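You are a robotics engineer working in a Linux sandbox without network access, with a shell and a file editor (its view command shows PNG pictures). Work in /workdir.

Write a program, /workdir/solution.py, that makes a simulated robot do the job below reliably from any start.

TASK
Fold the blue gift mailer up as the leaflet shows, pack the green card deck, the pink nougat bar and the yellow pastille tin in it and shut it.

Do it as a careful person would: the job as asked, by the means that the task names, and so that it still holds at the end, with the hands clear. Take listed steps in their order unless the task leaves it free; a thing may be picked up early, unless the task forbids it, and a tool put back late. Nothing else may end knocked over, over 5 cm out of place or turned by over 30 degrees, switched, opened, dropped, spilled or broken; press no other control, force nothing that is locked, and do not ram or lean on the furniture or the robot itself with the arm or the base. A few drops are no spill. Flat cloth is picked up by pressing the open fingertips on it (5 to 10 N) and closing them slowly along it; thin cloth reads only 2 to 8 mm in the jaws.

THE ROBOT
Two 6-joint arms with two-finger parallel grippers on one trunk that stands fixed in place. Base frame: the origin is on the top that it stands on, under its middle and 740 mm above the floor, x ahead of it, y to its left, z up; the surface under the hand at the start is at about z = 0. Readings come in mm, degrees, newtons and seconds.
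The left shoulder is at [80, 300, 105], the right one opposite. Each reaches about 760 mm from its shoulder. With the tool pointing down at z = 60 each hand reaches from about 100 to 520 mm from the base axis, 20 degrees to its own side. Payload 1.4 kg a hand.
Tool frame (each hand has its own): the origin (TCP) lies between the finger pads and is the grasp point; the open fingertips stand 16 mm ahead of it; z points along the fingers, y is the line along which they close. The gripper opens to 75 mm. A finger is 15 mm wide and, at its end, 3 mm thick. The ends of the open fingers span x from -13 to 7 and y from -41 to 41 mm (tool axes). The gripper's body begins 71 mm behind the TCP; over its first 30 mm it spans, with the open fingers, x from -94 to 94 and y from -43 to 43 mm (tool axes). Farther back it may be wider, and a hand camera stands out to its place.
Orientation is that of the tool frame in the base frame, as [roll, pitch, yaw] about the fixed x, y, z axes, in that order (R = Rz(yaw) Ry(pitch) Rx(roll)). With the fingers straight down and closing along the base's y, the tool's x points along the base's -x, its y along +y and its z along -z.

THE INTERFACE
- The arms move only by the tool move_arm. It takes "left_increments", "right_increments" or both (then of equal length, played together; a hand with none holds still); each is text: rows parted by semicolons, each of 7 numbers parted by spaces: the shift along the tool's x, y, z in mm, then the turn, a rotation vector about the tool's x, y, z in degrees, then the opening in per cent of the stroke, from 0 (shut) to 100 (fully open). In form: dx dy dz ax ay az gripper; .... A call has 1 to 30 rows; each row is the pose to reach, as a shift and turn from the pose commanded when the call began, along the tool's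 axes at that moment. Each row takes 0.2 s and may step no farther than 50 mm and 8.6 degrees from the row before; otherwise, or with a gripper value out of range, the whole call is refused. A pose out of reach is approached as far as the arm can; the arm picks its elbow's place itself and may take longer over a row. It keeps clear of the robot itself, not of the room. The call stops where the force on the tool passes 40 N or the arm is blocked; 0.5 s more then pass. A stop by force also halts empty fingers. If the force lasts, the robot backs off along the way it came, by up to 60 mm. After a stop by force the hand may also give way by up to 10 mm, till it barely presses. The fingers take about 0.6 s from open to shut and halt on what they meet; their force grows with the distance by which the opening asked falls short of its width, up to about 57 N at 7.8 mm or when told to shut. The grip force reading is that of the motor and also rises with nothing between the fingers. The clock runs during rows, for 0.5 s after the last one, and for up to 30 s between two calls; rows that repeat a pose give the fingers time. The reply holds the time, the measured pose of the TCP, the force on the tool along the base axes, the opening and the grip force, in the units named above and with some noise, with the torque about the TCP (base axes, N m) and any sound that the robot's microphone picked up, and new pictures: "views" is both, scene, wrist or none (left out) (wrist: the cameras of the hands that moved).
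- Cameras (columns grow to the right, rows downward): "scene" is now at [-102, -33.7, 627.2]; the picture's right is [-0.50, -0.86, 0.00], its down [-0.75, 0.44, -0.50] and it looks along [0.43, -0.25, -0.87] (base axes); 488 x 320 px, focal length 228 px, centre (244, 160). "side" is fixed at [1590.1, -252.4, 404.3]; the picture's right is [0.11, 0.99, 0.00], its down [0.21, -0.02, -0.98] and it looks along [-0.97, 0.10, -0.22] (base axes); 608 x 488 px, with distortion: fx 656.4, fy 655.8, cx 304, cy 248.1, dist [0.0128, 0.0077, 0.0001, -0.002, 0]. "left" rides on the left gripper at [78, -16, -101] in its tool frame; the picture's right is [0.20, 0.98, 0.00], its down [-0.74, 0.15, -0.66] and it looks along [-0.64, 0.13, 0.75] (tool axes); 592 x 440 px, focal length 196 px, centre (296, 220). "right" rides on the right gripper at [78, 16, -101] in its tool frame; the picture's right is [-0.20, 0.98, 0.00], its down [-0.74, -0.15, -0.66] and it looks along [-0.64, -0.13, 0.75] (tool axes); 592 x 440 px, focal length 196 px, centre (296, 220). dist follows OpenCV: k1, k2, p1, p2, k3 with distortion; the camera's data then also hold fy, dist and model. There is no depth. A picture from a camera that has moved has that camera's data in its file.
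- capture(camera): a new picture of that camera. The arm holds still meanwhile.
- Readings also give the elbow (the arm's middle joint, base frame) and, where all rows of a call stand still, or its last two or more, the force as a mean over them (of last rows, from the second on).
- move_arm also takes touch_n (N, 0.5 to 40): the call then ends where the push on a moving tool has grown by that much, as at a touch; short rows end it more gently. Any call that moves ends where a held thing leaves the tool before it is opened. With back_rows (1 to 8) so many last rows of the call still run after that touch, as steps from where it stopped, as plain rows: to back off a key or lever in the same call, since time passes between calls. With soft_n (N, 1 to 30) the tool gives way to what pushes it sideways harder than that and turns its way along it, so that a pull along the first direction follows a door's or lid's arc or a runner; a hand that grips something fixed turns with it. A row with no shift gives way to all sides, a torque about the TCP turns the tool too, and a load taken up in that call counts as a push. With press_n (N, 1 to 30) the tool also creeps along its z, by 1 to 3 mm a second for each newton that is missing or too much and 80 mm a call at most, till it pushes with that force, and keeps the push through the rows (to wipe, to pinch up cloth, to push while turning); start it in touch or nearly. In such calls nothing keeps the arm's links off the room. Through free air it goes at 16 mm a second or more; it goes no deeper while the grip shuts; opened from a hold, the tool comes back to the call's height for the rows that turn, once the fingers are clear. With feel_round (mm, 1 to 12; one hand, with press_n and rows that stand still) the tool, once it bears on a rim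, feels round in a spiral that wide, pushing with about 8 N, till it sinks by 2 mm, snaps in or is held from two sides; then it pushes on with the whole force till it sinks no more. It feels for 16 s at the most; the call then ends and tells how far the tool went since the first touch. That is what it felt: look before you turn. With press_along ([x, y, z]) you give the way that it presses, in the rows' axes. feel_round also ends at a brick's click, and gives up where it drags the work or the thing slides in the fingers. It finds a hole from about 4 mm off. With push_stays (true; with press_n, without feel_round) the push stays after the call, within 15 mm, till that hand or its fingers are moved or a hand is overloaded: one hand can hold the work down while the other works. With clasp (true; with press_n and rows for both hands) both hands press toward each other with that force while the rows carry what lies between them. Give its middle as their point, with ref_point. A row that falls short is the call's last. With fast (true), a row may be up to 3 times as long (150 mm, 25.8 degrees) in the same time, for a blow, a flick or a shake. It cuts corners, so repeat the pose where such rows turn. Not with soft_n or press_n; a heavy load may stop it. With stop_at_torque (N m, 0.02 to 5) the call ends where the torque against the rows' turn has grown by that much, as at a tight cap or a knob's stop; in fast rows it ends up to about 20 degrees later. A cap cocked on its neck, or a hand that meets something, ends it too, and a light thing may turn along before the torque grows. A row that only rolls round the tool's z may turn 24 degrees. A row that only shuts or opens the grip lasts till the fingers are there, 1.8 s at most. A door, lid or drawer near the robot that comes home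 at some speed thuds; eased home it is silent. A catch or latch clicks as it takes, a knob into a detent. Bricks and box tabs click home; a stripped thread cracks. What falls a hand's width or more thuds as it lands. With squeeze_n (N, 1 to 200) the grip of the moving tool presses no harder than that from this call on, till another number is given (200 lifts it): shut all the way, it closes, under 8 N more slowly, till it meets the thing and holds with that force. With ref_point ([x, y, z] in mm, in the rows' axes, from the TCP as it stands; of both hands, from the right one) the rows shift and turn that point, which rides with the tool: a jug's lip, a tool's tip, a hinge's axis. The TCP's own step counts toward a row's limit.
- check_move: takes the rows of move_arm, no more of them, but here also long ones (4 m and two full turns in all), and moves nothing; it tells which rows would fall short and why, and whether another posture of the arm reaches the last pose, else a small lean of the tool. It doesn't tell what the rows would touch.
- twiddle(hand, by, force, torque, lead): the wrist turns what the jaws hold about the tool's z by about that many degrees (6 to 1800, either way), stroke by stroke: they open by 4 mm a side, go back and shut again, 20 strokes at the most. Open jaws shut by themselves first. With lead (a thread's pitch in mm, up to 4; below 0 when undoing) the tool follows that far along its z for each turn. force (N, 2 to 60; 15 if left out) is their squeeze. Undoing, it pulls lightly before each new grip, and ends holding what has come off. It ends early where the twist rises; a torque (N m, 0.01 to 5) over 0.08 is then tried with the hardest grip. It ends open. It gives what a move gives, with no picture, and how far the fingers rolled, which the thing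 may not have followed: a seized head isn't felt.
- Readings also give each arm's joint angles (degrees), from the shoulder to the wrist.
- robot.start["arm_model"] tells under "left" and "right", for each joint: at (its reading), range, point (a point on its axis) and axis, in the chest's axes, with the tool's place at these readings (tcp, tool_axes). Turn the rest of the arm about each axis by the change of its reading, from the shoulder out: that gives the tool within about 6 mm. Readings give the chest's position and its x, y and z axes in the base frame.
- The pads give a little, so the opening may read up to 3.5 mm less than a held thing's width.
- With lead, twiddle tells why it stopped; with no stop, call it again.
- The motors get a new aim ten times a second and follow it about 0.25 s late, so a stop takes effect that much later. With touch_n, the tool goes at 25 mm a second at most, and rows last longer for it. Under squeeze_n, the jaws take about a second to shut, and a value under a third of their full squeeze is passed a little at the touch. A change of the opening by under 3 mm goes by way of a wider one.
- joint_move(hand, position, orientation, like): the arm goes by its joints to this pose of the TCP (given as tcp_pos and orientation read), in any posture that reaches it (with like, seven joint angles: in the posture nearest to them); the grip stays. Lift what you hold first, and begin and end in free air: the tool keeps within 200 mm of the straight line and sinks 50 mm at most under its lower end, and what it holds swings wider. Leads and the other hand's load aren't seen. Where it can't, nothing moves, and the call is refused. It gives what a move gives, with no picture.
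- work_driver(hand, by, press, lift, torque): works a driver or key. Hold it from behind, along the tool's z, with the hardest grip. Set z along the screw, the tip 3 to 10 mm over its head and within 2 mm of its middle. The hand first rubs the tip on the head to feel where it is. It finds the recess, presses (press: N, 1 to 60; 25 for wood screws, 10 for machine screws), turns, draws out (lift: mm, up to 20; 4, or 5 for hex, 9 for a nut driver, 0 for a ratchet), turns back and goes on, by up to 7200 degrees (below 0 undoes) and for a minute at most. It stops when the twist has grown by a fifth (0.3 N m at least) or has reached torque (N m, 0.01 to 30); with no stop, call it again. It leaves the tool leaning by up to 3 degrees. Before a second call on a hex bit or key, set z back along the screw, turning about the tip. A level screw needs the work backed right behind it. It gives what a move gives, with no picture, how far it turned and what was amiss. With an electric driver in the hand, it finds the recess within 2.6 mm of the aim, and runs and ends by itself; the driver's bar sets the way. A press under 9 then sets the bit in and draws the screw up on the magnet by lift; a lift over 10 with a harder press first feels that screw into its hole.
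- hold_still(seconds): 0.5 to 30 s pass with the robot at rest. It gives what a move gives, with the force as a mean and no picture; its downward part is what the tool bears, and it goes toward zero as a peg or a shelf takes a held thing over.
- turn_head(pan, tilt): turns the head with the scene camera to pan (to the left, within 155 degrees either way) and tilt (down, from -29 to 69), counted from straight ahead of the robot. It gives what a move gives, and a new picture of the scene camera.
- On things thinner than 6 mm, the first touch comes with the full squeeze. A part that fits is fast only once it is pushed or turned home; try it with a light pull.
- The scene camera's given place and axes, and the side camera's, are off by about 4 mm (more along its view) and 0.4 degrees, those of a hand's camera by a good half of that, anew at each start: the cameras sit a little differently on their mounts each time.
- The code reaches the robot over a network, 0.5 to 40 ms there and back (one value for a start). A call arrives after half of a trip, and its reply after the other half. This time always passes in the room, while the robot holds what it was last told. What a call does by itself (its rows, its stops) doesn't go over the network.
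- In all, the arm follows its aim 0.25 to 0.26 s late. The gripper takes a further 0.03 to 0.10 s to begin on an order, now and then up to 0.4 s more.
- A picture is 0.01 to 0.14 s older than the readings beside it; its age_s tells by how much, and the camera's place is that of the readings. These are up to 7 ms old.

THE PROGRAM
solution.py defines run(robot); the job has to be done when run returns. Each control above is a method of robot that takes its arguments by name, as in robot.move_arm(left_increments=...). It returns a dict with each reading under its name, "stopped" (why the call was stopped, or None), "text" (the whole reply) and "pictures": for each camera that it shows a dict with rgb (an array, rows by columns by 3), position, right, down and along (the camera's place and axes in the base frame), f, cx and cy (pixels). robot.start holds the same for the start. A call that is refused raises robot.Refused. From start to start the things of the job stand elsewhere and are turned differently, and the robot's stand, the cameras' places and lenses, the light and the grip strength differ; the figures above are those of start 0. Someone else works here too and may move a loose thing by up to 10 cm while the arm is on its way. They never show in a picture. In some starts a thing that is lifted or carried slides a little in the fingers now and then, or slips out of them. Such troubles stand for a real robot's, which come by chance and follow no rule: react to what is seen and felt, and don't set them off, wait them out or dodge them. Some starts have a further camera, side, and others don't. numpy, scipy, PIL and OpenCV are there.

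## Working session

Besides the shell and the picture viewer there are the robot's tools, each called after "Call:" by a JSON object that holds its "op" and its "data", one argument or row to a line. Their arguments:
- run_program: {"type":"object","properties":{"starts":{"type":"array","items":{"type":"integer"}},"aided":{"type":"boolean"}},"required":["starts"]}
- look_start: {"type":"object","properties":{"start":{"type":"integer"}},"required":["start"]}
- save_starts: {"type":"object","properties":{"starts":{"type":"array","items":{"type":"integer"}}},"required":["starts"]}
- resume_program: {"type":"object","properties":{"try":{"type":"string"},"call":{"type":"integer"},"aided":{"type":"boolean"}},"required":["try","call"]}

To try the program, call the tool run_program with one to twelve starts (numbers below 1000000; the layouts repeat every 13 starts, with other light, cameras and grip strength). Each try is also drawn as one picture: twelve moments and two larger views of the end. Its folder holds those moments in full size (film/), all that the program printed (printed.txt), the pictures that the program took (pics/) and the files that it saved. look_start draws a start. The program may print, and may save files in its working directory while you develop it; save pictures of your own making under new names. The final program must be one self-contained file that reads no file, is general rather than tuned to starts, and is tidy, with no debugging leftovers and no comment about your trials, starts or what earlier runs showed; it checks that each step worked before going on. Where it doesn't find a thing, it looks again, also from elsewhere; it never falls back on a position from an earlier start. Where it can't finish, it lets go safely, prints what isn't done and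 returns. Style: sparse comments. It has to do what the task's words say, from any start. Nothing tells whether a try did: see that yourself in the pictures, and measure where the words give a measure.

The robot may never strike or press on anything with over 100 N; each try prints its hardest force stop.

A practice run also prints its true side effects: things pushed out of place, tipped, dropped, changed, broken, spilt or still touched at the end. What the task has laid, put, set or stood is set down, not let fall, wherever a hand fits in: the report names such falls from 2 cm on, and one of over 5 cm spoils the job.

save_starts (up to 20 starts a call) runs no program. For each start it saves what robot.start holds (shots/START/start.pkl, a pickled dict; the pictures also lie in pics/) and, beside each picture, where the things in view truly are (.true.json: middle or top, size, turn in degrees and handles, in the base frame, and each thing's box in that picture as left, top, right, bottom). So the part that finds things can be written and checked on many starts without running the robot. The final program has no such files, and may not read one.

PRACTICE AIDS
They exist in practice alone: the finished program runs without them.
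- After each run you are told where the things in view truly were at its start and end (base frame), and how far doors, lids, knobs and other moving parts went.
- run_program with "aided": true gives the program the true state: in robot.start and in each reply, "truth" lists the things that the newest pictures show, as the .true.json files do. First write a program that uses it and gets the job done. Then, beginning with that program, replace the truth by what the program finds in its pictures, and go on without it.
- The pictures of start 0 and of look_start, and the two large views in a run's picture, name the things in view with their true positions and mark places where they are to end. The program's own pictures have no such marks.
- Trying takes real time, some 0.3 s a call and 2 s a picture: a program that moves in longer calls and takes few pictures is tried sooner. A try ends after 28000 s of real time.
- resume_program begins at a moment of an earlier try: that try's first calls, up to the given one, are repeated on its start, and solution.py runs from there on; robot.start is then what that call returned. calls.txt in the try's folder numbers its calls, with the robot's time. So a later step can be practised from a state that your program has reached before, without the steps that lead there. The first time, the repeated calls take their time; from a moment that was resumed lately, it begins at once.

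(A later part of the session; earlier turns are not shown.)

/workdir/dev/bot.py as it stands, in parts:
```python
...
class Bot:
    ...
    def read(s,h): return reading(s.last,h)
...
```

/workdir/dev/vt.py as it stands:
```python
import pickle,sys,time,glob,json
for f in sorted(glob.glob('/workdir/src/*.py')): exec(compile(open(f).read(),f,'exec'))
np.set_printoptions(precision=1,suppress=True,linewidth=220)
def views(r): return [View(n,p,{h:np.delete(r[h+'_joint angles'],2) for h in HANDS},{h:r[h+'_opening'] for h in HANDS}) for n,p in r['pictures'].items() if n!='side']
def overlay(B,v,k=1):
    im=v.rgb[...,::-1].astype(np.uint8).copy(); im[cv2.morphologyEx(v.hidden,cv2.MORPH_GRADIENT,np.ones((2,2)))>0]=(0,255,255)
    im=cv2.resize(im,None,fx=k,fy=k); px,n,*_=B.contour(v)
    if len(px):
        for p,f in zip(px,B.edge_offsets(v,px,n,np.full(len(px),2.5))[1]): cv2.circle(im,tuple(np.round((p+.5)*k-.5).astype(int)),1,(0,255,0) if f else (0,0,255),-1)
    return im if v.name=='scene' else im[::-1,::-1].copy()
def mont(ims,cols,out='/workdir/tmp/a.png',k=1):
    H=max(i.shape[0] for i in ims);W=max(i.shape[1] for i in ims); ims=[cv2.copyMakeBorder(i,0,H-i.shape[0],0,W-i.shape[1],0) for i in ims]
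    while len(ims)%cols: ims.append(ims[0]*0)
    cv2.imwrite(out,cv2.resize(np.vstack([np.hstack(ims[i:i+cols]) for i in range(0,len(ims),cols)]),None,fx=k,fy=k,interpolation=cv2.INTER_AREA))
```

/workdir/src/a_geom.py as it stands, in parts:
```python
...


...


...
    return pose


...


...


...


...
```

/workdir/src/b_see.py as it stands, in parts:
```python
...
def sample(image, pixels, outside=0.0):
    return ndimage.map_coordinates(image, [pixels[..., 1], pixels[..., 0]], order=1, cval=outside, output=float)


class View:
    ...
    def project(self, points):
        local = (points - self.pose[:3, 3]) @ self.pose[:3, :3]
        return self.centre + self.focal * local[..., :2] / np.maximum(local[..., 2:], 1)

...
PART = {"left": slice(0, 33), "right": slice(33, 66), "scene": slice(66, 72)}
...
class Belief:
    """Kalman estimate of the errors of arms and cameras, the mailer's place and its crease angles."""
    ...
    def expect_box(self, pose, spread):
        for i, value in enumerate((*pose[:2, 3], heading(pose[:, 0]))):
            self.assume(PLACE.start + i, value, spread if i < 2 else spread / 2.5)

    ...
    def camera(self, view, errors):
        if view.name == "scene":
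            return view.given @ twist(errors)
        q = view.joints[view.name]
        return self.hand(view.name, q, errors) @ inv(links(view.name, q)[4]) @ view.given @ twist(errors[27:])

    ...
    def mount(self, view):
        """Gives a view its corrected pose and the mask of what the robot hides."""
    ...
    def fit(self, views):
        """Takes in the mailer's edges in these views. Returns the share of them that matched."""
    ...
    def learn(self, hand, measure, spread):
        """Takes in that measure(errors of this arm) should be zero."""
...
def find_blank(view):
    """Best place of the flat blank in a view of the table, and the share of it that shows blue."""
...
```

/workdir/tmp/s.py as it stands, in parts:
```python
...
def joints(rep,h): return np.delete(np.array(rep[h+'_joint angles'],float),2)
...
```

View /workdir/tmp/a.png

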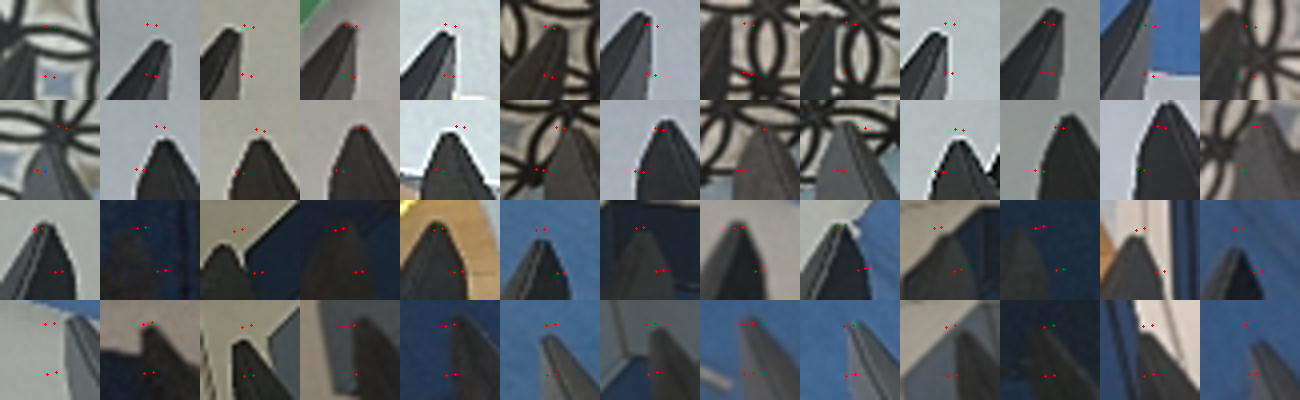

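```bash
cd /workdir && cat >> src/b_see.py <<'E'


def find_fingertips(belief, views):
    """Corrects a hand camera's place by where the open fingertips show in its pictures."""
    view, zoom, size = views[-1], 4, 24
    hand, q = view.name, view.joints[view.name]
    light = np.mean([np.log(v.rgb.max(2) + 10) for v in views], 0)
    corners = np.array([(5, s * (view.openings[hand] / 2 + 0.7), 0) for s in (1, -1)])

    def predict(errors, points=corners):
        view.pose = belief.camera(view, errors)
        return view.project(apply(belief.hand(hand, q, errors), points))

    errors, seen = belief.mean[PART[hand]], []
    for apex, shape in zip(predict(errors), hand_shapes(hand, view.openings[hand])[:4:2]):
        patch = sample(light, apex + np.stack(np.meshgrid(*[np.arange(-size, size, 1 / zoom)] * 2), -1))
        finger = np.zeros((28 * zoom, 28 * zoom), np.float32)
        cv2.fillConvexPoly(finger, cv2.convexHull(np.int32(np.round(zoom * (predict(errors, shape) - apex + 14)))), 1)
        stencil = cv2.GaussianBlur(finger, (0, 0), 1.5 * zoom) - finger
        score = cv2.matchTemplate(patch.astype(np.float32), stencil - stencil.mean(), cv2.TM_CCORR)
        seen.append(apex + np.array(cv2.minMaxLoc(score)[3]) / zoom + 14 - size)
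    moved = seen - predict(errors)
    if norm(moved[0] - moved[1]) < 5:
        belief.learn(hand, lambda e: (predict(e) - seen).ravel(), 0.6)
    return moved


# Hue range, least saturation and least brightness of each item's colour.
HUES = {"green card deck": (125, 175, 0.42, 18), "pink nougat bar": (322, 362, 0.13, 70),
        "yellow pastille tin": (40, 64, 0.45, 60)}


def item_corners(name):
    return cuboid((-0.5, 0.5), (-0.5, 0.5), (0, 1)) * ITEMS[name]


def item_mask(view, name):
    low, high, saturation, brightness = HUES[name]
    h, s, v = cv2.split(cv2.cvtColor(view.colour, cv2.COLOR_RGB2HSV))
    return (((h - low) % 360 < high - low) & (s > saturation) & (v > brightness)).astype(np.uint8)


def find_item(view, name, level=0.0):
    """Pose of an item that lies at this height in a view, or None."""
    length, width, height = ITEMS[name]
    mask = item_mask(view, name)
    count, labels = cv2.connectedComponents(cv2.dilate(mask, np.ones((3, 3), np.uint8)))
    plain = (np.ptp(view.colour, axis=2) < 0.14 * view.colour.max(2)) | (view.blue > 0.5)
    best, least = None, 0.33
    for label in np.nonzero(np.bincount(labels[mask > 0], minlength=count) > 25)[0]:
        hull = cv2.convexHull(np.argwhere((labels == label) & (mask > 0))[:, ::-1].astype(np.int32))
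        rays = np.c_[(hull[:, 0] - view.centre) / view.focal, np.ones(len(hull))] @ view.pose[:3, :3].T
        if rays[:, 2].max() > -0.15:
            continue
        ground = view.pose[:2, 3] + rays[:, :2] * (level + height / 2 - view.pose[2, 3]) / rays[:, 2:]
        middle, sides, yaw = cv2.minAreaRect(ground.astype(np.float32))
        if not (0.6 * length < max(sides) < length + 35 and 0.6 * width < min(sides) < width + 35):
            continue
        blob = cv2.fillConvexPoly(np.zeros_like(mask), hull, 1)
        ring = cv2.dilate(blob, np.ones((11, 11), np.uint8)) > cv2.dilate(blob, np.ones((5, 5), np.uint8))
        if plain[ring].mean() < 0.5:
            continue
        rim = np.argwhere((blob > cv2.erode(blob, np.ones((3, 3), np.uint8))) & (mask > view.hidden))[:, ::-1]
        if len(rim) < 0.3 * cv2.arcLength(hull, True):
            continue
        rim = rim[::1 + len(rim) // 150]
        scale = np.sqrt(blob.sum())

        def misfit(place):
            edge = cv2.convexHull(view.project(apply(planar(*place), item_corners(name))).astype(np.float32))[:, 0]
            normals = (np.roll(edge, -1, 0) - edge)[:, ::-1] * [1, -1]
            normals /= norm(normals, axis=1)[:, None]
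            outside = (rim @ normals.T - (edge * normals).sum(1)).max(1) + 0.5
            return np.log1p((outside / (1 + 0.02 * scale)) ** 2).mean()

        for start in ([*middle, yaw], [*middle, yaw + 90]):
            simplex = start + np.vstack([np.zeros(3), 6 * np.eye(3)])
            found = minimize(misfit, start, method="Nelder-Mead", options={"initial_simplex": simplex, "xatol": 0.1})
            if found.fun < least:
                best, least = shift(z=level) @ planar(*found.x), found.fun
    return best
E
cat > tmp/t3.py <<'E'
exec(open('dev/vt.py').read())
ims=[]; t0=time.time()
for i in range(13):
    r=pickle.load(open(f'shots/{i}/start.pkl','rb')); B=Belief(); V={v.name:B.mount(v) for v in views(r)}
    P,sh=find_blank(V['scene']); B.expect_box(P,10); m=B.fit([V['scene']]); o=[f'{i} {sh:.2f} {m:.2f}']
    T={t['name']:t for f in glob.glob(f'shots/{i}/pics/*.true.json') for t in json.load(open(f))['things']}
    for c,v in V.items():
        vis={t['name']:t for t in json.load(open(f'shots/{i}/pics/000_{c}.true.json'))['things']}
        for n in ITEMS:
            p=find_item(v,n)
            if p is not None: o.append('%s:%s %.0f,%.0f,%.0f'%(c[0],n[0],*(p[:2,3]-T[n]['centre'][:2]),wrap(2*(heading(p[:,0])-T[n]['yaw']))/2))
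            elif n in vis:
                o.append(f'{c[0]}:{n[0]} MISS'); b=vis[n]['box']; sl=np.s_[max(0,b[1]-6):b[3]+6,max(0,b[0]-6):b[2]+6]; a=v.rgb[sl][...,::-1].astype(np.uint8)
                mk=np.dstack([item_mask(v,n)[sl]*255]*2+[v.hidden[sl]*120]); ims.append(cv2.resize(np.vstack([a,mk]),(90,180),interpolation=cv2.INTER_NEAREST))
    print(*o,sep=' | ')
print(time.time()-t0); mont(ims,14)
L=pickle.load(open('runs/003_start3/log.pkl','rb')); B=Belief()
for h in HANDS: print(find_fingertips(B,[v for r in L if r['tag']=='cal' for v in views(r) if v.name==h and r[h+'_opening']>70]).ravel(),B.mean[PART[h]][27:])
E
rm tmp/a.png; python tmp/t3.py
```

```text
Traceback (most recent call last):
  File "/workdir/tmp/t3.py", line 13, in <module>
    o.append(f'{c[0]}:{n[0]} MISS'); b=vis[n]['box']; sl=np.s_[max(0,b[1]-6):b[3]+6,max(0,b[0]-6):b[2]+6]; a=v.rgb[sl][...,::-1].astype(np.uint8)
                                       ~~~~~~^^^^^^^
KeyError: 'box'
```

View /workdir/tmp/a.png

```text
The path /workdir/tmp/a.png does not exist. Please provide a valid path.
```

```bash
cd /workdir && cat src/a_geom.py
```

```text
"""Folds the blue gift mailer, packs the deck, the nougat bar and the tin in it and shuts it.

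Lengths are in mm, angles in degrees and poses are 4 x 4 matrices. A hand's pose is that of the
point between its fingertips. The mailer's frame lies under the middle of its base, with x towards
its right wall and y towards its lid.
"""
import itertools

import cv2
import numpy as np
from numpy.linalg import inv, norm
from scipy import ndimage
from scipy.optimize import minimize
from scipy.spatial.transform import Rotation

X, Y, Z = np.eye(3)
HANDS = ("left", "right")
SIGN = {"left": -1, "right": 1}
OTHER = {"left": "right", "right": "left"}


class Trouble(Exception):
    """A step that did not work."""


# ---------------------------------------------------------------- geometry

def sin(deg):
    return np.sin(np.radians(deg))


def cos(deg):
    return np.cos(np.radians(deg))


def heading(v):
    return np.degrees(np.arctan2(v[1], v[0]))


def wrap(deg):
    return (deg + 180) % 360 - 180


def shift(x=0.0, y=0.0, z=0.0):
    pose = np.eye(4)
    pose[:3, 3] = x, y, z
    return pose


def turn(vector, about=None):
    pose = np.eye(4)
    pose[:3, :3] = cv2.Rodrigues(np.radians(np.asarray(vector, float)))[0]
    if about is not None:
        pose[:3, 3] = about - pose[:3, :3] @ about
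    return pose


def turn_of(pose):
    return Rotation.from_matrix(pose[:3, :3]).as_rotvec(degrees=True)


def planar(x, y, yaw):
    return shift(x, y) @ turn(yaw * Z)


def apply(pose, points):
    return np.asarray(points, float) @ pose[:3, :3].T + pose[:3, 3]


def blend(a, b, share):
    pose = a @ turn(share * turn_of(inv(a) @ b))
    pose[:3, 3] += share * (b[:3, 3] - a[:3, 3])
    return pose


def cuboid(xs, ys, zs):
    return np.array(list(itertools.product(xs, ys, zs)), float)


def to_segment(points, a, b):
    share = np.clip((points - a) @ (b - a) / ((b - a) @ (b - a)), 0, 1)
    return norm(points - a - share[:, None] * (b - a), axis=1)


# ---------------------------------------------------------------- the arms

LOW = np.array([-148.0, -88, 2, -88, 2, -118])
HIGH = np.array([173.0, 118, 175, 88, 178, 118])
UPPER, FORE, WRIST = 264.0, np.array([-60.0, 0, 245]), 74.0
WRIST_TO_TIP = np.array([45.0, 0, 182.3])
TIP_TO_TCP = shift(-1, 0, -16)
STROKE = 75.0
MAST = np.array([[0.0, 0, 0], [-100, 0, 600]])
# Sections of a finger: z, least x and thickness.
FINGER = [(0, -5, 1.5), (-16, -15, 3.5), (-27, -25, 5.5), (-56, -57, 16), (-70, -93, 21), (-80, -93, 21)]
# Spheres round the hand: camera, heel corners, housing and wrist.
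BULK = np.array([[77, 0, -117, 36], [-75, 30, -90, 36], [-75, -30, -90, 36], [-10, 30, -85, 30],
                 [-10, -30, -85, 30], [-45, 0, -180, 42]], float)


def shoulder(hand):
    return np.array([60.0, -300 * SIGN[hand], 105.1])


def links(hand, q):
    """Poses of the shoulder, elbow, forearm's end, wrist and fingertips."""
    s = SIGN[hand]
    chain = [shift(*shoulder(hand)) @ turn(s * q[0] * Z) @ shift(20) @ turn(q[1] * Y)]
    chain.append(chain[-1] @ shift(z=UPPER) @ turn(q[2] * Y))
    chain.append(chain[-1] @ shift(*FORE) @ turn(q[3] * Y))
    chain.append(chain[-1] @ shift(z=WRIST))
    chain.append(chain[-1] @ turn(s * (q[4] - 90) * X) @ turn(s * q[5] * Z) @ shift(*WRIST_TO_TIP))
    return chain


def solve(hand, pose):
    """Joint angles for a pose, and how far they keep from the limits."""
    s = SIGN[hand]
    wrist = apply(pose, -WRIST_TO_TIP) - shoulder(hand)
    swing = heading(wrist)
    back = turn(-swing * Z)
    rest = back @ pose
    pitch = heading(rest[[2, 0], 2]) % 360
    rest = turn(-pitch * Y) @ rest
    side = heading([rest[2, 2], -rest[1, 2]])
    roll = heading((turn(-side * X) @ rest)[:2, 0])
    x, _, z = apply(back, wrist) - [20 + WRIST * sin(pitch), 0, WRIST * cos(pitch)]
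    span, fore = np.hypot(x, z), norm(FORE)
    bend = np.degrees(np.arccos(np.clip((span ** 2 - UPPER ** 2 - fore ** 2) / (2 * UPPER * fore), -1, 1)))
    lift = heading([z, x]) - heading([UPPER + fore * cos(bend), fore * sin(bend)])
    elbow = bend - heading(FORE[[2, 0]])
    q = np.array([s * swing, lift, elbow, pitch - lift - elbow, 90 + s * side, s * roll])
    return q, min((q - LOW).min(), (HIGH - q).min(), (UPPER + fore - 6 - span) / 2)


def body_gap(hand, q):
    """Clearance of the hand from its own arm and from the mast."""
    chain = links(hand, q)
    balls = apply(chain[4], BULK[:, :3])
    bars = [(chain[0][:3, 3], chain[1][:3, 3], 36), (shoulder(hand) * [1, 1, 0], shoulder(hand), 54), (*MAST, 22)]
    return min((to_segment(balls, a, b) - BULK[:, 3] - radius).min() for a, b, radius in bars)


def hand_shapes(hand, opening):
    """Corners of the convex parts of a hand in its own frame."""
    shapes = []
    for s, sections in itertools.product((1, -1), (FINGER[:4], FINGER[3:])):
        shapes.append(np.vstack([cuboid((x, 5 - z / 40), (s * opening / 2, s * (opening / 2 + thick)), (z,))
                                 for z, x, thick in sections]))
    shapes.append(cuboid((-95, 7), (-43, 43), (-111, -80)))
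    shapes.append(np.array([(32 * cos(a) - 45, 32 * sin(a), z) for a in range(0, 360, 45) for z in (-215, -111)]))
    shapes.append(cuboid((66, 100), (-20, 20), (-145, -110)) + 16 * SIGN[hand] * Y)
    shapes.append(cuboid((-20, 70), (-5, 5), (-140, -125)) + 10 * SIGN[hand] * Y)
    return shapes


def arm_shapes(hand, q):
    chain = links(hand, q)
    return [apply(chain[0], cuboid((-34, 34), (-36, 36), (-40, UPPER))),
            apply(chain[1], cuboid((-90, 34), (-42, 42), (-34, 60))),
            apply(chain[1], cuboid((-92, -28), (-34, 34), (0, 275))),
            apply(chain[3], cuboid((-32, 78), (-34, 34), (-WRIST - 30, 32))),
            cuboid((-42, 42), (-42, 42), (-105, 0)) + shoulder(hand)]


# ---------------------------------------------------------------- the mailer

CARD = 3.0
PIVOT = CARD / 2


def make_panels():
    """name: parent, point on the crease, axis of the crease, outline in the flat blank."""
    def whole(half):
        return half + [(-x, y) for x, y in half[::-1]]

    ear = [(90, 57), (135, 56.5), (140, 61), (140, 108), (117, 124), (90, 124.5)]
    wing = [(82, 129), (95, 131), (108, 136), (120, 144.5), (133, 156), (146.5, 172), (146.5, 202.5), (82, 225)]
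    tuck = [(79.5, 231.6), (79.5, 273), (77.5, 283), (72.5, 290.5), (65, 295.7), (56, 297.5)]
    panels = {"base": (None, (0, 0), X, whole([(93, -54), (93, 54)])),
              "front": ("base", (0, -54), -X, whole([(90, -127), (90, -54)])),
              "back": ("base", (0, 54), X, whole([(90, 54), (90, 127)])),
              "lid": ("back", (0, 127), X, whole([(83, 127), (83, 231.6)])),
              "tuck": ("lid", (0, 231.6), X, whole(tuck))}
    for side, s in SIGN.items():
        for name, parent, outline in (
                ("front ear", "front", [(x, -y) for x, y in ear[::-1]]),
                ("back ear", "back", ear),
                ("wing", "lid", wing),
                ("outer", "base", [(93, -54), (166.4, -54), (166.4, 54), (93, 54)]),
                ("top", f"{side} outer", [(166.4, -51), (173, -51), (173, 51), (166.4, 51)]),
                ("inner", f"{side} top", [(173, -51), (243.5, -48), (243.5, 48), (173, 51)])):
            panels[f"{side} {name}"] = (parent, (s * outline[0][0], 0), -s * Y, [(s * x, y) for x, y in outline[::s]])
    return {name: (parent, np.array([*point, PIVOT]), axis, np.array([(x, y, PIVOT) for x, y in outline]))
            for name, (parent, point, axis, outline) in panels.items()}


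PANELS = make_panels()
CREASES = list(PANELS)[1:]
ITEMS = {"green card deck": (88, 57, 16), "pink nougat bar": (115, 36, 16), "yellow pastille tin": (75, 50, 16)}


def fold(angles, base=np.eye(4)):
    """For each panel, the pose that takes it from the flat blank to where these angles put it."""
    poses = {"base": base}
    for name in CREASES:
        parent, point, axis, _ = PANELS[name]
        poses[name] = poses[parent] @ turn(angles.get(name, 0) * axis, point)
    return poses
```

```bash
cd /workdir && cat src/b_see.py
```

```text
# ---------------------------------------------------------------- pictures

def outline_samples():
    points, normals, owners = [], [], []
    for index, (_, _, _, outline) in enumerate(PANELS.values()):
        for a, b in zip(outline, np.roll(outline, -1, 0)):
            length = norm(b - a)
            for along in np.linspace(2.5, length - 2.5, int(length / 5)):
                points.append(a + (b - a) * along / length)
                normals.append(np.cross(b - a, Z) / length)
                owners.append(index)
    return np.array(points), np.array(normals), np.array(owners)


def hangs_on(panel, crease):
    return panel is not None and (panel == crease or hangs_on(PANELS[panel][0], crease))


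SAMPLES, NORMALS, OWNERS = outline_samples()
CARRIES = np.array([[hangs_on(panel, crease) for crease in CREASES] for panel in PANELS])


def twist(values):
    return shift(*values[:3]) @ turn(values[3:6])


def sample(image, pixels, outside=0.0):
    return ndimage.map_coordinates(image, [pixels[..., 1], pixels[..., 0]], order=1, cval=outside, output=float)


class View:
    """A picture with the state of the arms when it was taken."""

    def __init__(self, name, picture, joints, openings):
        self.name, self.joints, self.openings = name, joints, openings
        self.rgb = np.asarray(picture["rgb"], np.float32)
        self.focal, self.centre = picture["f"], np.array([picture["cx"], picture["cy"]]) - 0.5
        self.given = shift(*picture["position"])
        axes = np.column_stack([picture["right"], picture["down"], picture["along"]])
        self.given[:3, :3] = Rotation.from_matrix(axes).as_matrix()
        self.pose = self.given
        self.hidden = self.colour = self.tint = self.blue = None

    def balance(self, grey):
        self.colour = cv2.GaussianBlur(self.rgb, (0, 0), 0.7) * (grey.mean() / grey).astype(np.float32)
        red, _, blue = cv2.split(self.colour)
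        self.tint = blue - red
        self.blue = np.clip((self.tint / (blue + red + 20) - 0.13) / 0.12, 0, 1)

    def colours_at(self, points, image):
        """Colours of these points, and which of them are in sight."""
        pixels = self.project(points)
        return np.stack([sample(plane, pixels) for plane in cv2.split(image)], -1), sample(self.hidden, pixels, 1) == 0

    def project(self, points):
        local = (points - self.pose[:3, 3]) @ self.pose[:3, :3]
        return self.centre + self.focal * local[..., :2] / np.maximum(local[..., 2:], 1)

    def cover(self, shapes):
        """Mask of the pixels that these convex shapes take up."""
        mask = np.zeros(self.rgb.shape[:2], np.uint8)
        for corners in shapes:
            depth = (corners - self.pose[:3, 3]) @ self.pose[:3, 2] - 15
            if depth.min() < 0:
                i, j = np.nonzero(np.outer(depth > 0, depth < 0))
                cuts = corners[i] + (corners[j] - corners[i]) * (depth[i] / (depth[i] - depth[j]))[:, None]
                corners = np.vstack([corners[depth > 0], cuts])
            if len(corners):
                hull = cv2.convexHull(np.round(16 * self.project(corners)).astype(np.int32))
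                cv2.fillConvexPoly(mask, hull, 1, shift=4)
        return mask

    def card(self, poses):
        return self.cover([apply(poses[name], PANELS[name][3]) for name in PANELS])


ARM_SPREAD = np.r_[1, 1.2, 1.2, 2, 2, 2, [0.4] * 6, [0.4] * 3, 10, 6, 6, 0.4, 0.4, 0.1,
                   2, 2, 2, 1, 1, 1, 2, 2, 2, 0.2, 0.2, 0.2]
HEAD_SPREAD = np.r_[3, 3, 6, 0.4, 0.4, 0.4]
VIEW_SPREAD = np.r_[0.7, 0.7, 0.7, 0.15, 0.15, 0.15]
PART = {"left": slice(0, 33), "right": slice(33, 66), "scene": slice(66, 72)}
PLACE, ANGLES = slice(72, 75), slice(75, 91)


class Belief:
    """Kalman estimate of the errors of arms and cameras, the mailer's place and its crease angles."""

    def __init__(self):
        spread = np.r_[ARM_SPREAD, ARM_SPREAD, HEAD_SPREAD, 10, 10, 3, [0.1] * len(CREASES)]
        self.mean, self.cov = np.zeros(len(spread)), np.diag(spread ** 2)
        self.greys = {name: [] for name in PART}

    @property
    def box(self):
        return planar(*self.mean[PLACE])

    @property
    def angles(self):
        return dict(zip(CREASES, self.mean[ANGLES]))

    def panels(self, changes=None):
        return fold({**self.angles, **(changes or {})}, self.box)

    def assume(self, index, value, spread):
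        self.mean[index] = value
        self.cov[index], self.cov[:, index] = 0, 0
        self.cov[index, index] = spread ** 2

    def expect(self, crease, angle, spread):
        self.assume(ANGLES.start + CREASES.index(crease), angle, spread)

    def expect_box(self, pose, spread):
        for i, value in enumerate((*pose[:2, 3], heading(pose[:, 0]))):
            self.assume(PLACE.start + i, value, spread if i < 2 else spread / 2.5)

    def hand(self, hand, q, errors=None):
        """Where a hand truly is when its joints read q."""
        e = self.mean[PART[hand]] if errors is None else errors
        fore = sin(q[1] + q[2] - 14)
        load = np.r_[0, e[12:15] * [sin(q[1]) + 0.6 * fore, fore, sin(q[1:4].sum())], 0, 0]
        tip = links(hand, q + e[:6] + e[6:12] * np.radians(q - [50, 0, 120, 40, 90, 0]) + load)[4]
        return shift(*e[15:18]) @ turn(e[18:21], shoulder(hand)) @ tip @ twist(e[21:27])

    def aim(self, hand, pose):
        """The joint angles to ask for so that the hand truly gets to a pose, and their margin."""
        asked = pose
        for _ in range(3):
            q, _ = solve(hand, asked)
            asked = links(hand, q)[4] @ inv(self.hand(hand, q)) @ pose
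        return solve(hand, asked)

    def camera(self, view, errors):
        if view.name == "scene":
            return view.given @ twist(errors)
        q = view.joints[view.name]
        return self.hand(view.name, q, errors) @ inv(links(view.name, q)[4]) @ view.given @ twist(errors[27:])

    def camera_slopes(self, view):
        errors = self.mean[PART[view.name]]
        back = inv(self.camera(view, errors))
        moves = [back @ self.camera(view, errors + step) for step in 0.01 * np.eye(len(errors))]
        return np.array([[*m[:3, 3], *np.degrees([m[2, 1], m[0, 2], m[1, 0]])] for m in moves]).T / 0.01

    def mount(self, view):
        """Gives a view its corrected pose and the mask of what the robot hides."""
        view.pose = self.camera(view, self.mean[PART[view.name]])
        shapes = []
        for hand in HANDS:
            q = view.joints[hand]
            tip = self.hand(hand, q)
            parts = hand_shapes(hand, view.openings[hand])
            shapes += [apply(tip, part) for part in (parts[:-2] if hand == view.name else parts)]
            shapes += [part + self.mean[PART[hand]][15:18] for part in arm_shapes(hand, q)]
        shapes.append(cuboid((-50, 45), (-45, 45), (0, 15)))
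        margin = 3 if view.name == "scene" else 11
        view.hidden = cv2.dilate(view.cover(shapes), np.ones((margin, margin), np.uint8))
        colours, seen = view.colours_at(GRID[40:120:2, 70:230:2], view.rgb)
        seen &= (colours.min(-1) > 70) & (colours.max(-1) < np.minimum(1.3 * colours.min(-1), 253))
        if seen.sum() > 100:
            self.greys[view.name].append(np.median(colours[seen] / colours[seen].mean(1, keepdims=True), 0))
        view.balance(np.median(self.greys[view.name] or [np.ones(3)], 0))
        return view

    def contour(self, view):
        """Pixels on the mailer's silhouette, their normals, and their slopes by camera and mailer."""
        poses = self.panels()
        stack = np.array(list(poses.values()))[OWNERS]
        up, points = stack[:, :3, 2], np.einsum("nij,nj->ni", stack[:, :3, :3], SAMPLES) + stack[:, :3, 3]
        facing = np.sign(((view.pose[:3, 3] - points) * up).sum(1))[:, None]
        points = points + PIVOT * facing * up
        pixels = view.project(points)
        along = view.project(points + np.cross(up, np.einsum("nij,nj->ni", stack[:, :3, :3], NORMALS))) - pixels
        weight = np.clip(norm(along, axis=1), 0, 1)
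        normals = facing * along[:, ::-1] * [-1, 1] / (norm(along, axis=1)[:, None] + 1e-9)
        local, card = apply(inv(view.pose), points), view.card(poses)
        gap = (1.5 + 2 * view.focal / np.maximum(local[:, 2:], 30)) * normals
        keep = ((local[:, 2] > 30) & (sample(view.hidden, pixels, 1) == 0) & (sample(card, pixels - gap) > 0.5)
                & (sample(card, pixels + gap, 1) < 0.5) & (sample(card, pixels + 2 * gap, 1) < 0.5))
        points, local, normals = points[keep], local[keep], normals[keep]
        slope = view.focal / local[:, 2:] * np.c_[normals, -(normals * local[:, :2]).sum(1) / local[:, 2]]
        by_camera = -np.c_[slope, np.radians(np.cross(local, slope))]
        slope = slope @ view.pose[:3, :3].T
        hinges = [(self.box[:3, 3], Z)]
        hinges += [(apply(poses[c], PANELS[c][1]), poses[c][:3, :3] @ PANELS[c][2]) for c in CREASES]
        by_turns = np.radians([np.cross(points - point, slope) @ axis for point, axis in hinges]).T
        by_turns[:, 1:] *= CARRIES[OWNERS[keep]]
        return pixels[keep], normals, weight[keep], by_camera, np.c_[slope[:, :2], by_turns]

    @staticmethod
    def edge_offsets(view, pixels, normals, reach):
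        """How far along each normal the blue ends in the picture, and where that was found."""
        offsets = np.arange(-np.ceil(reach.max()) - 5, np.ceil(reach.max()) + 5.1, 0.5)
        lines = pixels[:, None] + normals[:, None] * offsets[:, None]
        blue = ndimage.uniform_filter1d(sample(view.blue, lines), 5, axis=1)
        blind = ndimage.maximum_filter1d(sample(view.hidden, lines, 1), 9, axis=1) > 0
        drop = (np.roll(blue, 4, 1) - np.roll(blue, -4, 1)) * ~blind * (abs(offsets) <= reach[:, None])
        rows, best = np.arange(len(pixels)), (drop - 0.25 * abs(offsets) / reach[:, None]).argmax(1)
        fall = -np.gradient(sample(view.tint, lines), axis=1) * (abs(offsets - offsets[best, None]) <= 2.5)
        fall = np.maximum(fall - 0.5 * fall.max(1, keepdims=True), 0)
        found = (drop[rows, best] > 0.6) & (fall.sum(1) > 0)
        return (fall * offsets).sum(1) / (fall.sum(1) + 1e-9), found

    def fit(self, views):
        """Takes in the mailer's edges in these views. Returns the share of them that matched."""
        size = len(self.mean)
        prior = np.diag(np.r_[np.zeros(size), np.tile(VIEW_SPREAD, len(views)) ** 2])
        prior[:size, :size] = self.cov
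        start = np.r_[self.mean, np.zeros(6 * len(views))]
        state, stiffness = start.copy(), inv(prior)
        chains = [self.camera_slopes(view) for view in views]
        for scale in (2.5, 2.5, 1.7, 1.1, 0.7, 0.4, 0.2, 0.1, 0):
            matrix, pull, matched, total = stiffness.copy(), stiffness @ (start - state), 0, 1e-9
            for k, (view, chain) in enumerate(zip(views, chains)):
                own = slice(size + 6 * k, size + 6 * k + 6)
                view.pose = self.camera(view, self.mean[PART[view.name]]) @ twist(state[own])
                pixels, normals, weight, by_camera, by_mailer = self.contour(view)
                if not len(pixels):
                    continue
                slopes = np.zeros((len(pixels), len(state)))
                slopes[:, PART[view.name]], slopes[:, own] = by_camera @ chain, by_camera
                slopes[:, PLACE.start:size] = by_mailer
                reach = 2.5 + scale * np.minimum(np.sqrt((slopes @ prior * slopes).sum(1)), 16)
                miss, found = self.edge_offsets(view, pixels, normals, reach)
                matched, total = matched + weight @ found, total + weight.sum()
                weight = weight * found / (1 + (4 * miss / reach) ** 2) / (0.5 + reach / 4) ** 2
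                matrix += slopes.T @ (weight[:, None] * slopes)
                pull += slopes.T @ (weight * miss)
            state += np.linalg.solve(matrix, pull)
            self.mean = state[:size].copy()
        self.cov = inv(matrix)[:size, :size]
        return matched / total

    def learn(self, hand, measure, spread):
        """Takes in that measure(errors of this arm) should be zero."""
        errors = self.mean[PART[hand]]
        miss = np.atleast_1d(measure(errors))
        slopes = np.zeros((len(miss), len(self.mean)))
        slopes[:, PART[hand]] = np.array([measure(errors + d) - miss for d in 0.01 * np.eye(len(errors))]).T / 0.01
        gain = self.cov @ slopes.T @ inv(slopes @ self.cov @ slopes.T + spread ** 2 * np.eye(len(miss)))
        self.mean, self.cov = self.mean - gain @ miss, self.cov - gain @ slopes @ self.cov


CELL = 5.0
GRID = np.stack([*np.meshgrid(np.arange(-200, 800, CELL), np.arange(-750, 750, CELL), indexing="ij"),
                 np.zeros((200, 300))], -1)


def cells(points):
    """Column and row of points in maps laid out like GRID."""
    return (np.asarray(points)[..., :2] - GRID[0, 0, :2])[..., ::-1] / CELL


def find_blank(view):
    """Best place of the flat blank in a view of the table, and the share of it that shows blue."""
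    pixels = view.project(GRID + CARD * Z)
    votes = ((2 * sample(view.blue, pixels) - 1) * (1 - sample(view.hidden, pixels, 1))).astype(np.float32)
    best = []
    for yaw in range(0, 360, 4):
        stencil = np.zeros((131, 131), np.float32)
        for _, _, _, outline in PANELS.values():
            corners = 65 + apply(turn(yaw * Z), outline)[:, 1::-1] / CELL
            cv2.fillConvexPoly(stencil, np.round(corners).astype(np.int32), 1)
        score = cv2.filter2D(votes, -1, stencil / stencil.sum(), borderType=cv2.BORDER_CONSTANT)
        best.append((score.max(), *GRID.reshape(-1, 3)[score.argmax(), :2], yaw))
    share, *place = max(best)
    return planar(*place), share


def find_fingertips(belief, views):
    """Corrects a hand camera's place by where the open fingertips show in its pictures."""
    view, zoom, size = views[-1], 4, 24
    hand, q = view.name, view.joints[view.name]
    light = np.mean([np.log(v.rgb.max(2) + 10) for v in views], 0)
    corners = np.array([(5, s * (view.openings[hand] / 2 + 0.7), 0) for s in (1, -1)])

    def predict(errors, points=corners):
        view.pose = belief.camera(view, errors)
        return view.project(apply(belief.hand(hand, q, errors), points))

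    errors, seen = belief.mean[PART[hand]], []
    for apex, shape in zip(predict(errors), hand_shapes(hand, view.openings[hand])[:4:2]):
        patch = sample(light, apex + np.stack(np.meshgrid(*[np.arange(-size, size, 1 / zoom)] * 2), -1))
        finger = np.zeros((28 * zoom, 28 * zoom), np.float32)
        cv2.fillConvexPoly(finger, cv2.convexHull(np.int32(np.round(zoom * (predict(errors, shape) - apex + 14)))), 1)
        stencil = cv2.GaussianBlur(finger, (0, 0), 1.5 * zoom) - finger
        score = cv2.matchTemplate(patch.astype(np.float32), stencil - stencil.mean(), cv2.TM_CCORR)
        seen.append(apex + np.array(cv2.minMaxLoc(score)[3]) / zoom + 14 - size)
    moved = seen - predict(errors)
    if norm(moved[0] - moved[1]) < 5:
        belief.learn(hand, lambda e: (predict(e) - seen).ravel(), 0.6)
    return moved


# Hue range, least saturation and least brightness of each item's colour.
HUES = {"green card deck": (125, 175, 0.42, 18), "pink nougat bar": (322, 362, 0.13, 70),
        "yellow pastille tin": (40, 64, 0.45, 60)}


def item_corners(name):
    return cuboid((-0.5, 0.5), (-0.5, 0.5), (0, 1)) * ITEMS[name]


def item_mask(view, name):
    low, high, saturation, brightness = HUES[name]
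    h, s, v = cv2.split(cv2.cvtColor(view.colour, cv2.COLOR_RGB2HSV))
    return (((h - low) % 360 < high - low) & (s > saturation) & (v > brightness)).astype(np.uint8)


def find_item(view, name, level=0.0):
    """Pose of an item that lies at this height in a view, or None."""
    length, width, height = ITEMS[name]
    mask = item_mask(view, name)
    count, labels = cv2.connectedComponents(cv2.dilate(mask, np.ones((3, 3), np.uint8)))
    plain = (np.ptp(view.colour, axis=2) < 0.14 * view.colour.max(2)) | (view.blue > 0.5)
    best, least = None, 0.33
    for label in np.nonzero(np.bincount(labels[mask > 0], minlength=count) > 25)[0]:
        hull = cv2.convexHull(np.argwhere((labels == label) & (mask > 0))[:, ::-1].astype(np.int32))
        rays = np.c_[(hull[:, 0] - view.centre) / view.focal, np.ones(len(hull))] @ view.pose[:3, :3].T
        if rays[:, 2].max() > -0.15:
            continue
        ground = view.pose[:2, 3] + rays[:, :2] * (level + height / 2 - view.pose[2, 3]) / rays[:, 2:]
        middle, sides, yaw = cv2.minAreaRect(ground.astype(np.float32))
        if not (0.6 * length < max(sides) < length + 35 and 0.6 * width < min(sides) < width + 35):
            continue
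        blob = cv2.fillConvexPoly(np.zeros_like(mask), hull, 1)
        ring = cv2.dilate(blob, np.ones((11, 11), np.uint8)) > cv2.dilate(blob, np.ones((5, 5), np.uint8))
        if plain[ring].mean() < 0.5:
            continue
        rim = np.argwhere((blob > cv2.erode(blob, np.ones((3, 3), np.uint8))) & (mask > view.hidden))[:, ::-1]
        if len(rim) < 0.3 * cv2.arcLength(hull, True):
            continue
        rim = rim[::1 + len(rim) // 150]
        scale = np.sqrt(blob.sum())

        def misfit(place):
            edge = cv2.convexHull(view.project(apply(planar(*place), item_corners(name))).astype(np.float32))[:, 0]
            normals = (np.roll(edge, -1, 0) - edge)[:, ::-1] * [1, -1]
            normals /= norm(normals, axis=1)[:, None]
            outside = (rim @ normals.T - (edge * normals).sum(1)).max(1) + 0.5
            return np.log1p((outside / (1 + 0.02 * scale)) ** 2).mean()

        for start in ([*middle, yaw], [*middle, yaw + 90]):
            simplex = start + np.vstack([np.zeros(3), 6 * np.eye(3)])
            found = minimize(misfit, start, method="Nelder-Mead", options={"initial_simplex": simplex, "xatol": 0.1})
            if found.fun < least:
                best, least = shift(z=level) @ planar(*found.x), found.fun
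    return best
```

```bash
cd /workdir; cat tmp/t3.py; cat dev/vt.py; wc dev/*.py
```

```text
exec(open('dev/vt.py').read())
ims=[]; t0=time.time()
for i in range(13):
    r=pickle.load(open(f'shots/{i}/start.pkl','rb')); B=Belief(); V={v.name:B.mount(v) for v in views(r)}
    P,sh=find_blank(V['scene']); B.expect_box(P,10); m=B.fit([V['scene']]); o=[f'{i} {sh:.2f} {m:.2f}']
    T={t['name']:t for f in glob.glob(f'shots/{i}/pics/*.true.json') for t in json.load(open(f))['things']}
    for c,v in V.items():
        vis={t['name']:t for t in json.load(open(f'shots/{i}/pics/000_{c}.true.json'))['things']}
        for n in ITEMS:
            p=find_item(v,n)
            if p is not None: o.append('%s:%s %.0f,%.0f,%.0f'%(c[0],n[0],*(p[:2,3]-T[n]['centre'][:2]),wrap(2*(heading(p[:,0])-T[n]['yaw']))/2))
            elif n in vis:
                o.append(f'{c[0]}:{n[0]} MISS'); b=vis[n]['box']; sl=np.s_[max(0,b[1]-6):b[3]+6,max(0,b[0]-6):b[2]+6]; a=v.rgb[sl][...,::-1].astype(np.uint8)
                mk=np.dstack([item_mask(v,n)[sl]*255]*2+[v.hidden[sl]*120]); ims.append(cv2.resize(np.vstack([a,mk]),(90,180),interpolation=cv2.INTER_NEAREST))
    print(*o,sep=' | ')
print(time.time()-t0); mont(ims,14)
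L=pickle.load(open('runs/003_start3/log.pkl','rb')); B=Belief()
for h in HANDS: print(find_fingertips(B,[v for r in L if r['tag']=='cal' for v in views(r) if v.name==h and r[h+'_opening']>70]).ravel(),B.mean[PART[h]][27:])
import pickle,sys,time,glob,json
for f in sorted(glob.glob('/workdir/src/*.py')): exec(compile(open(f).read(),f,'exec'))
np.set_printoptions(precision=1,suppress=True,linewidth=220)
def views(r): return [View(n,p,{h:np.delete(r[h+'_joint angles'],2) for h in HANDS},{h:r[h+'_opening'] for h in HANDS}) for n,p in r['pictures'].items() if n!='side']
def overlay(B,v,k=1):
    im=v.rgb[...,::-1].astype(np.uint8).copy(); im[cv2.morphologyEx(v.hidden,cv2.MORPH_GRADIENT,np.ones((2,2)))>0]=(0,255,255)
    im=cv2.resize(im,None,fx=k,fy=k); px,n,*_=B.contour(v)
    if len(px):
        for p,f in zip(px,B.edge_offsets(v,px,n,np.full(len(px),2.5))[1]): cv2.circle(im,tuple(np.round((p+.5)*k-.5).astype(int)),1,(0,255,0) if f else (0,0,255),-1)
    return im if v.name=='scene' else im[::-1,::-1].copy()
def mont(ims,cols,out='/workdir/tmp/a.png',k=1):
    H=max(i.shape[0] for i in ims);W=max(i.shape[1] for i in ims); ims=[cv2.copyMakeBorder(i,0,H-i.shape[0],0,W-i.shape[1],0) for i in ims]
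    while len(ims)%cols: ims.append(ims[0]*0)
    cv2.imwrite(out,cv2.resize(np.vstack([np.hstack(ims[i:i+cols]) for i in range(0,len(ims),cols)]),None,fx=k,fy=k,interpolation=cv2.INTER_AREA))
   63   265  3430 dev/bot.py
   17    53   929 dev/dry.py
   17    45   984 dev/e1.py
   25    67  1592 dev/e10.py
   24    45  1125 dev/e2.py
   20    48  1041 dev/e3.py
   21    50  1221 dev/e4.py
   31    74  1567 dev/e5.py
   26    69  1428 dev/e6.py
   33    65  1937 dev/e7.py
   51   127  2857 dev/e8.py
   20    49  1265 dev/e9.py
   38   127  2450 dev/kin.py
   67   245  3632 dev/lib0.py
   16    65   866 dev/mont.py
  196   897 16789 dev/sim.py
   22    58  1186 dev/t1.py
   14    34   717 dev/t2.py
   42   152  2445 dev/t3.py
   38   142  2248 dev/t4.py
   18    68  1723 dev/t5.py
   18    58   904 dev/t6.py
   35    88  2547 dev/vis0.py
   14    74  1180 dev/vt.py
   32    94  1708 dev/x3.py
  898  3059 57771 total
```

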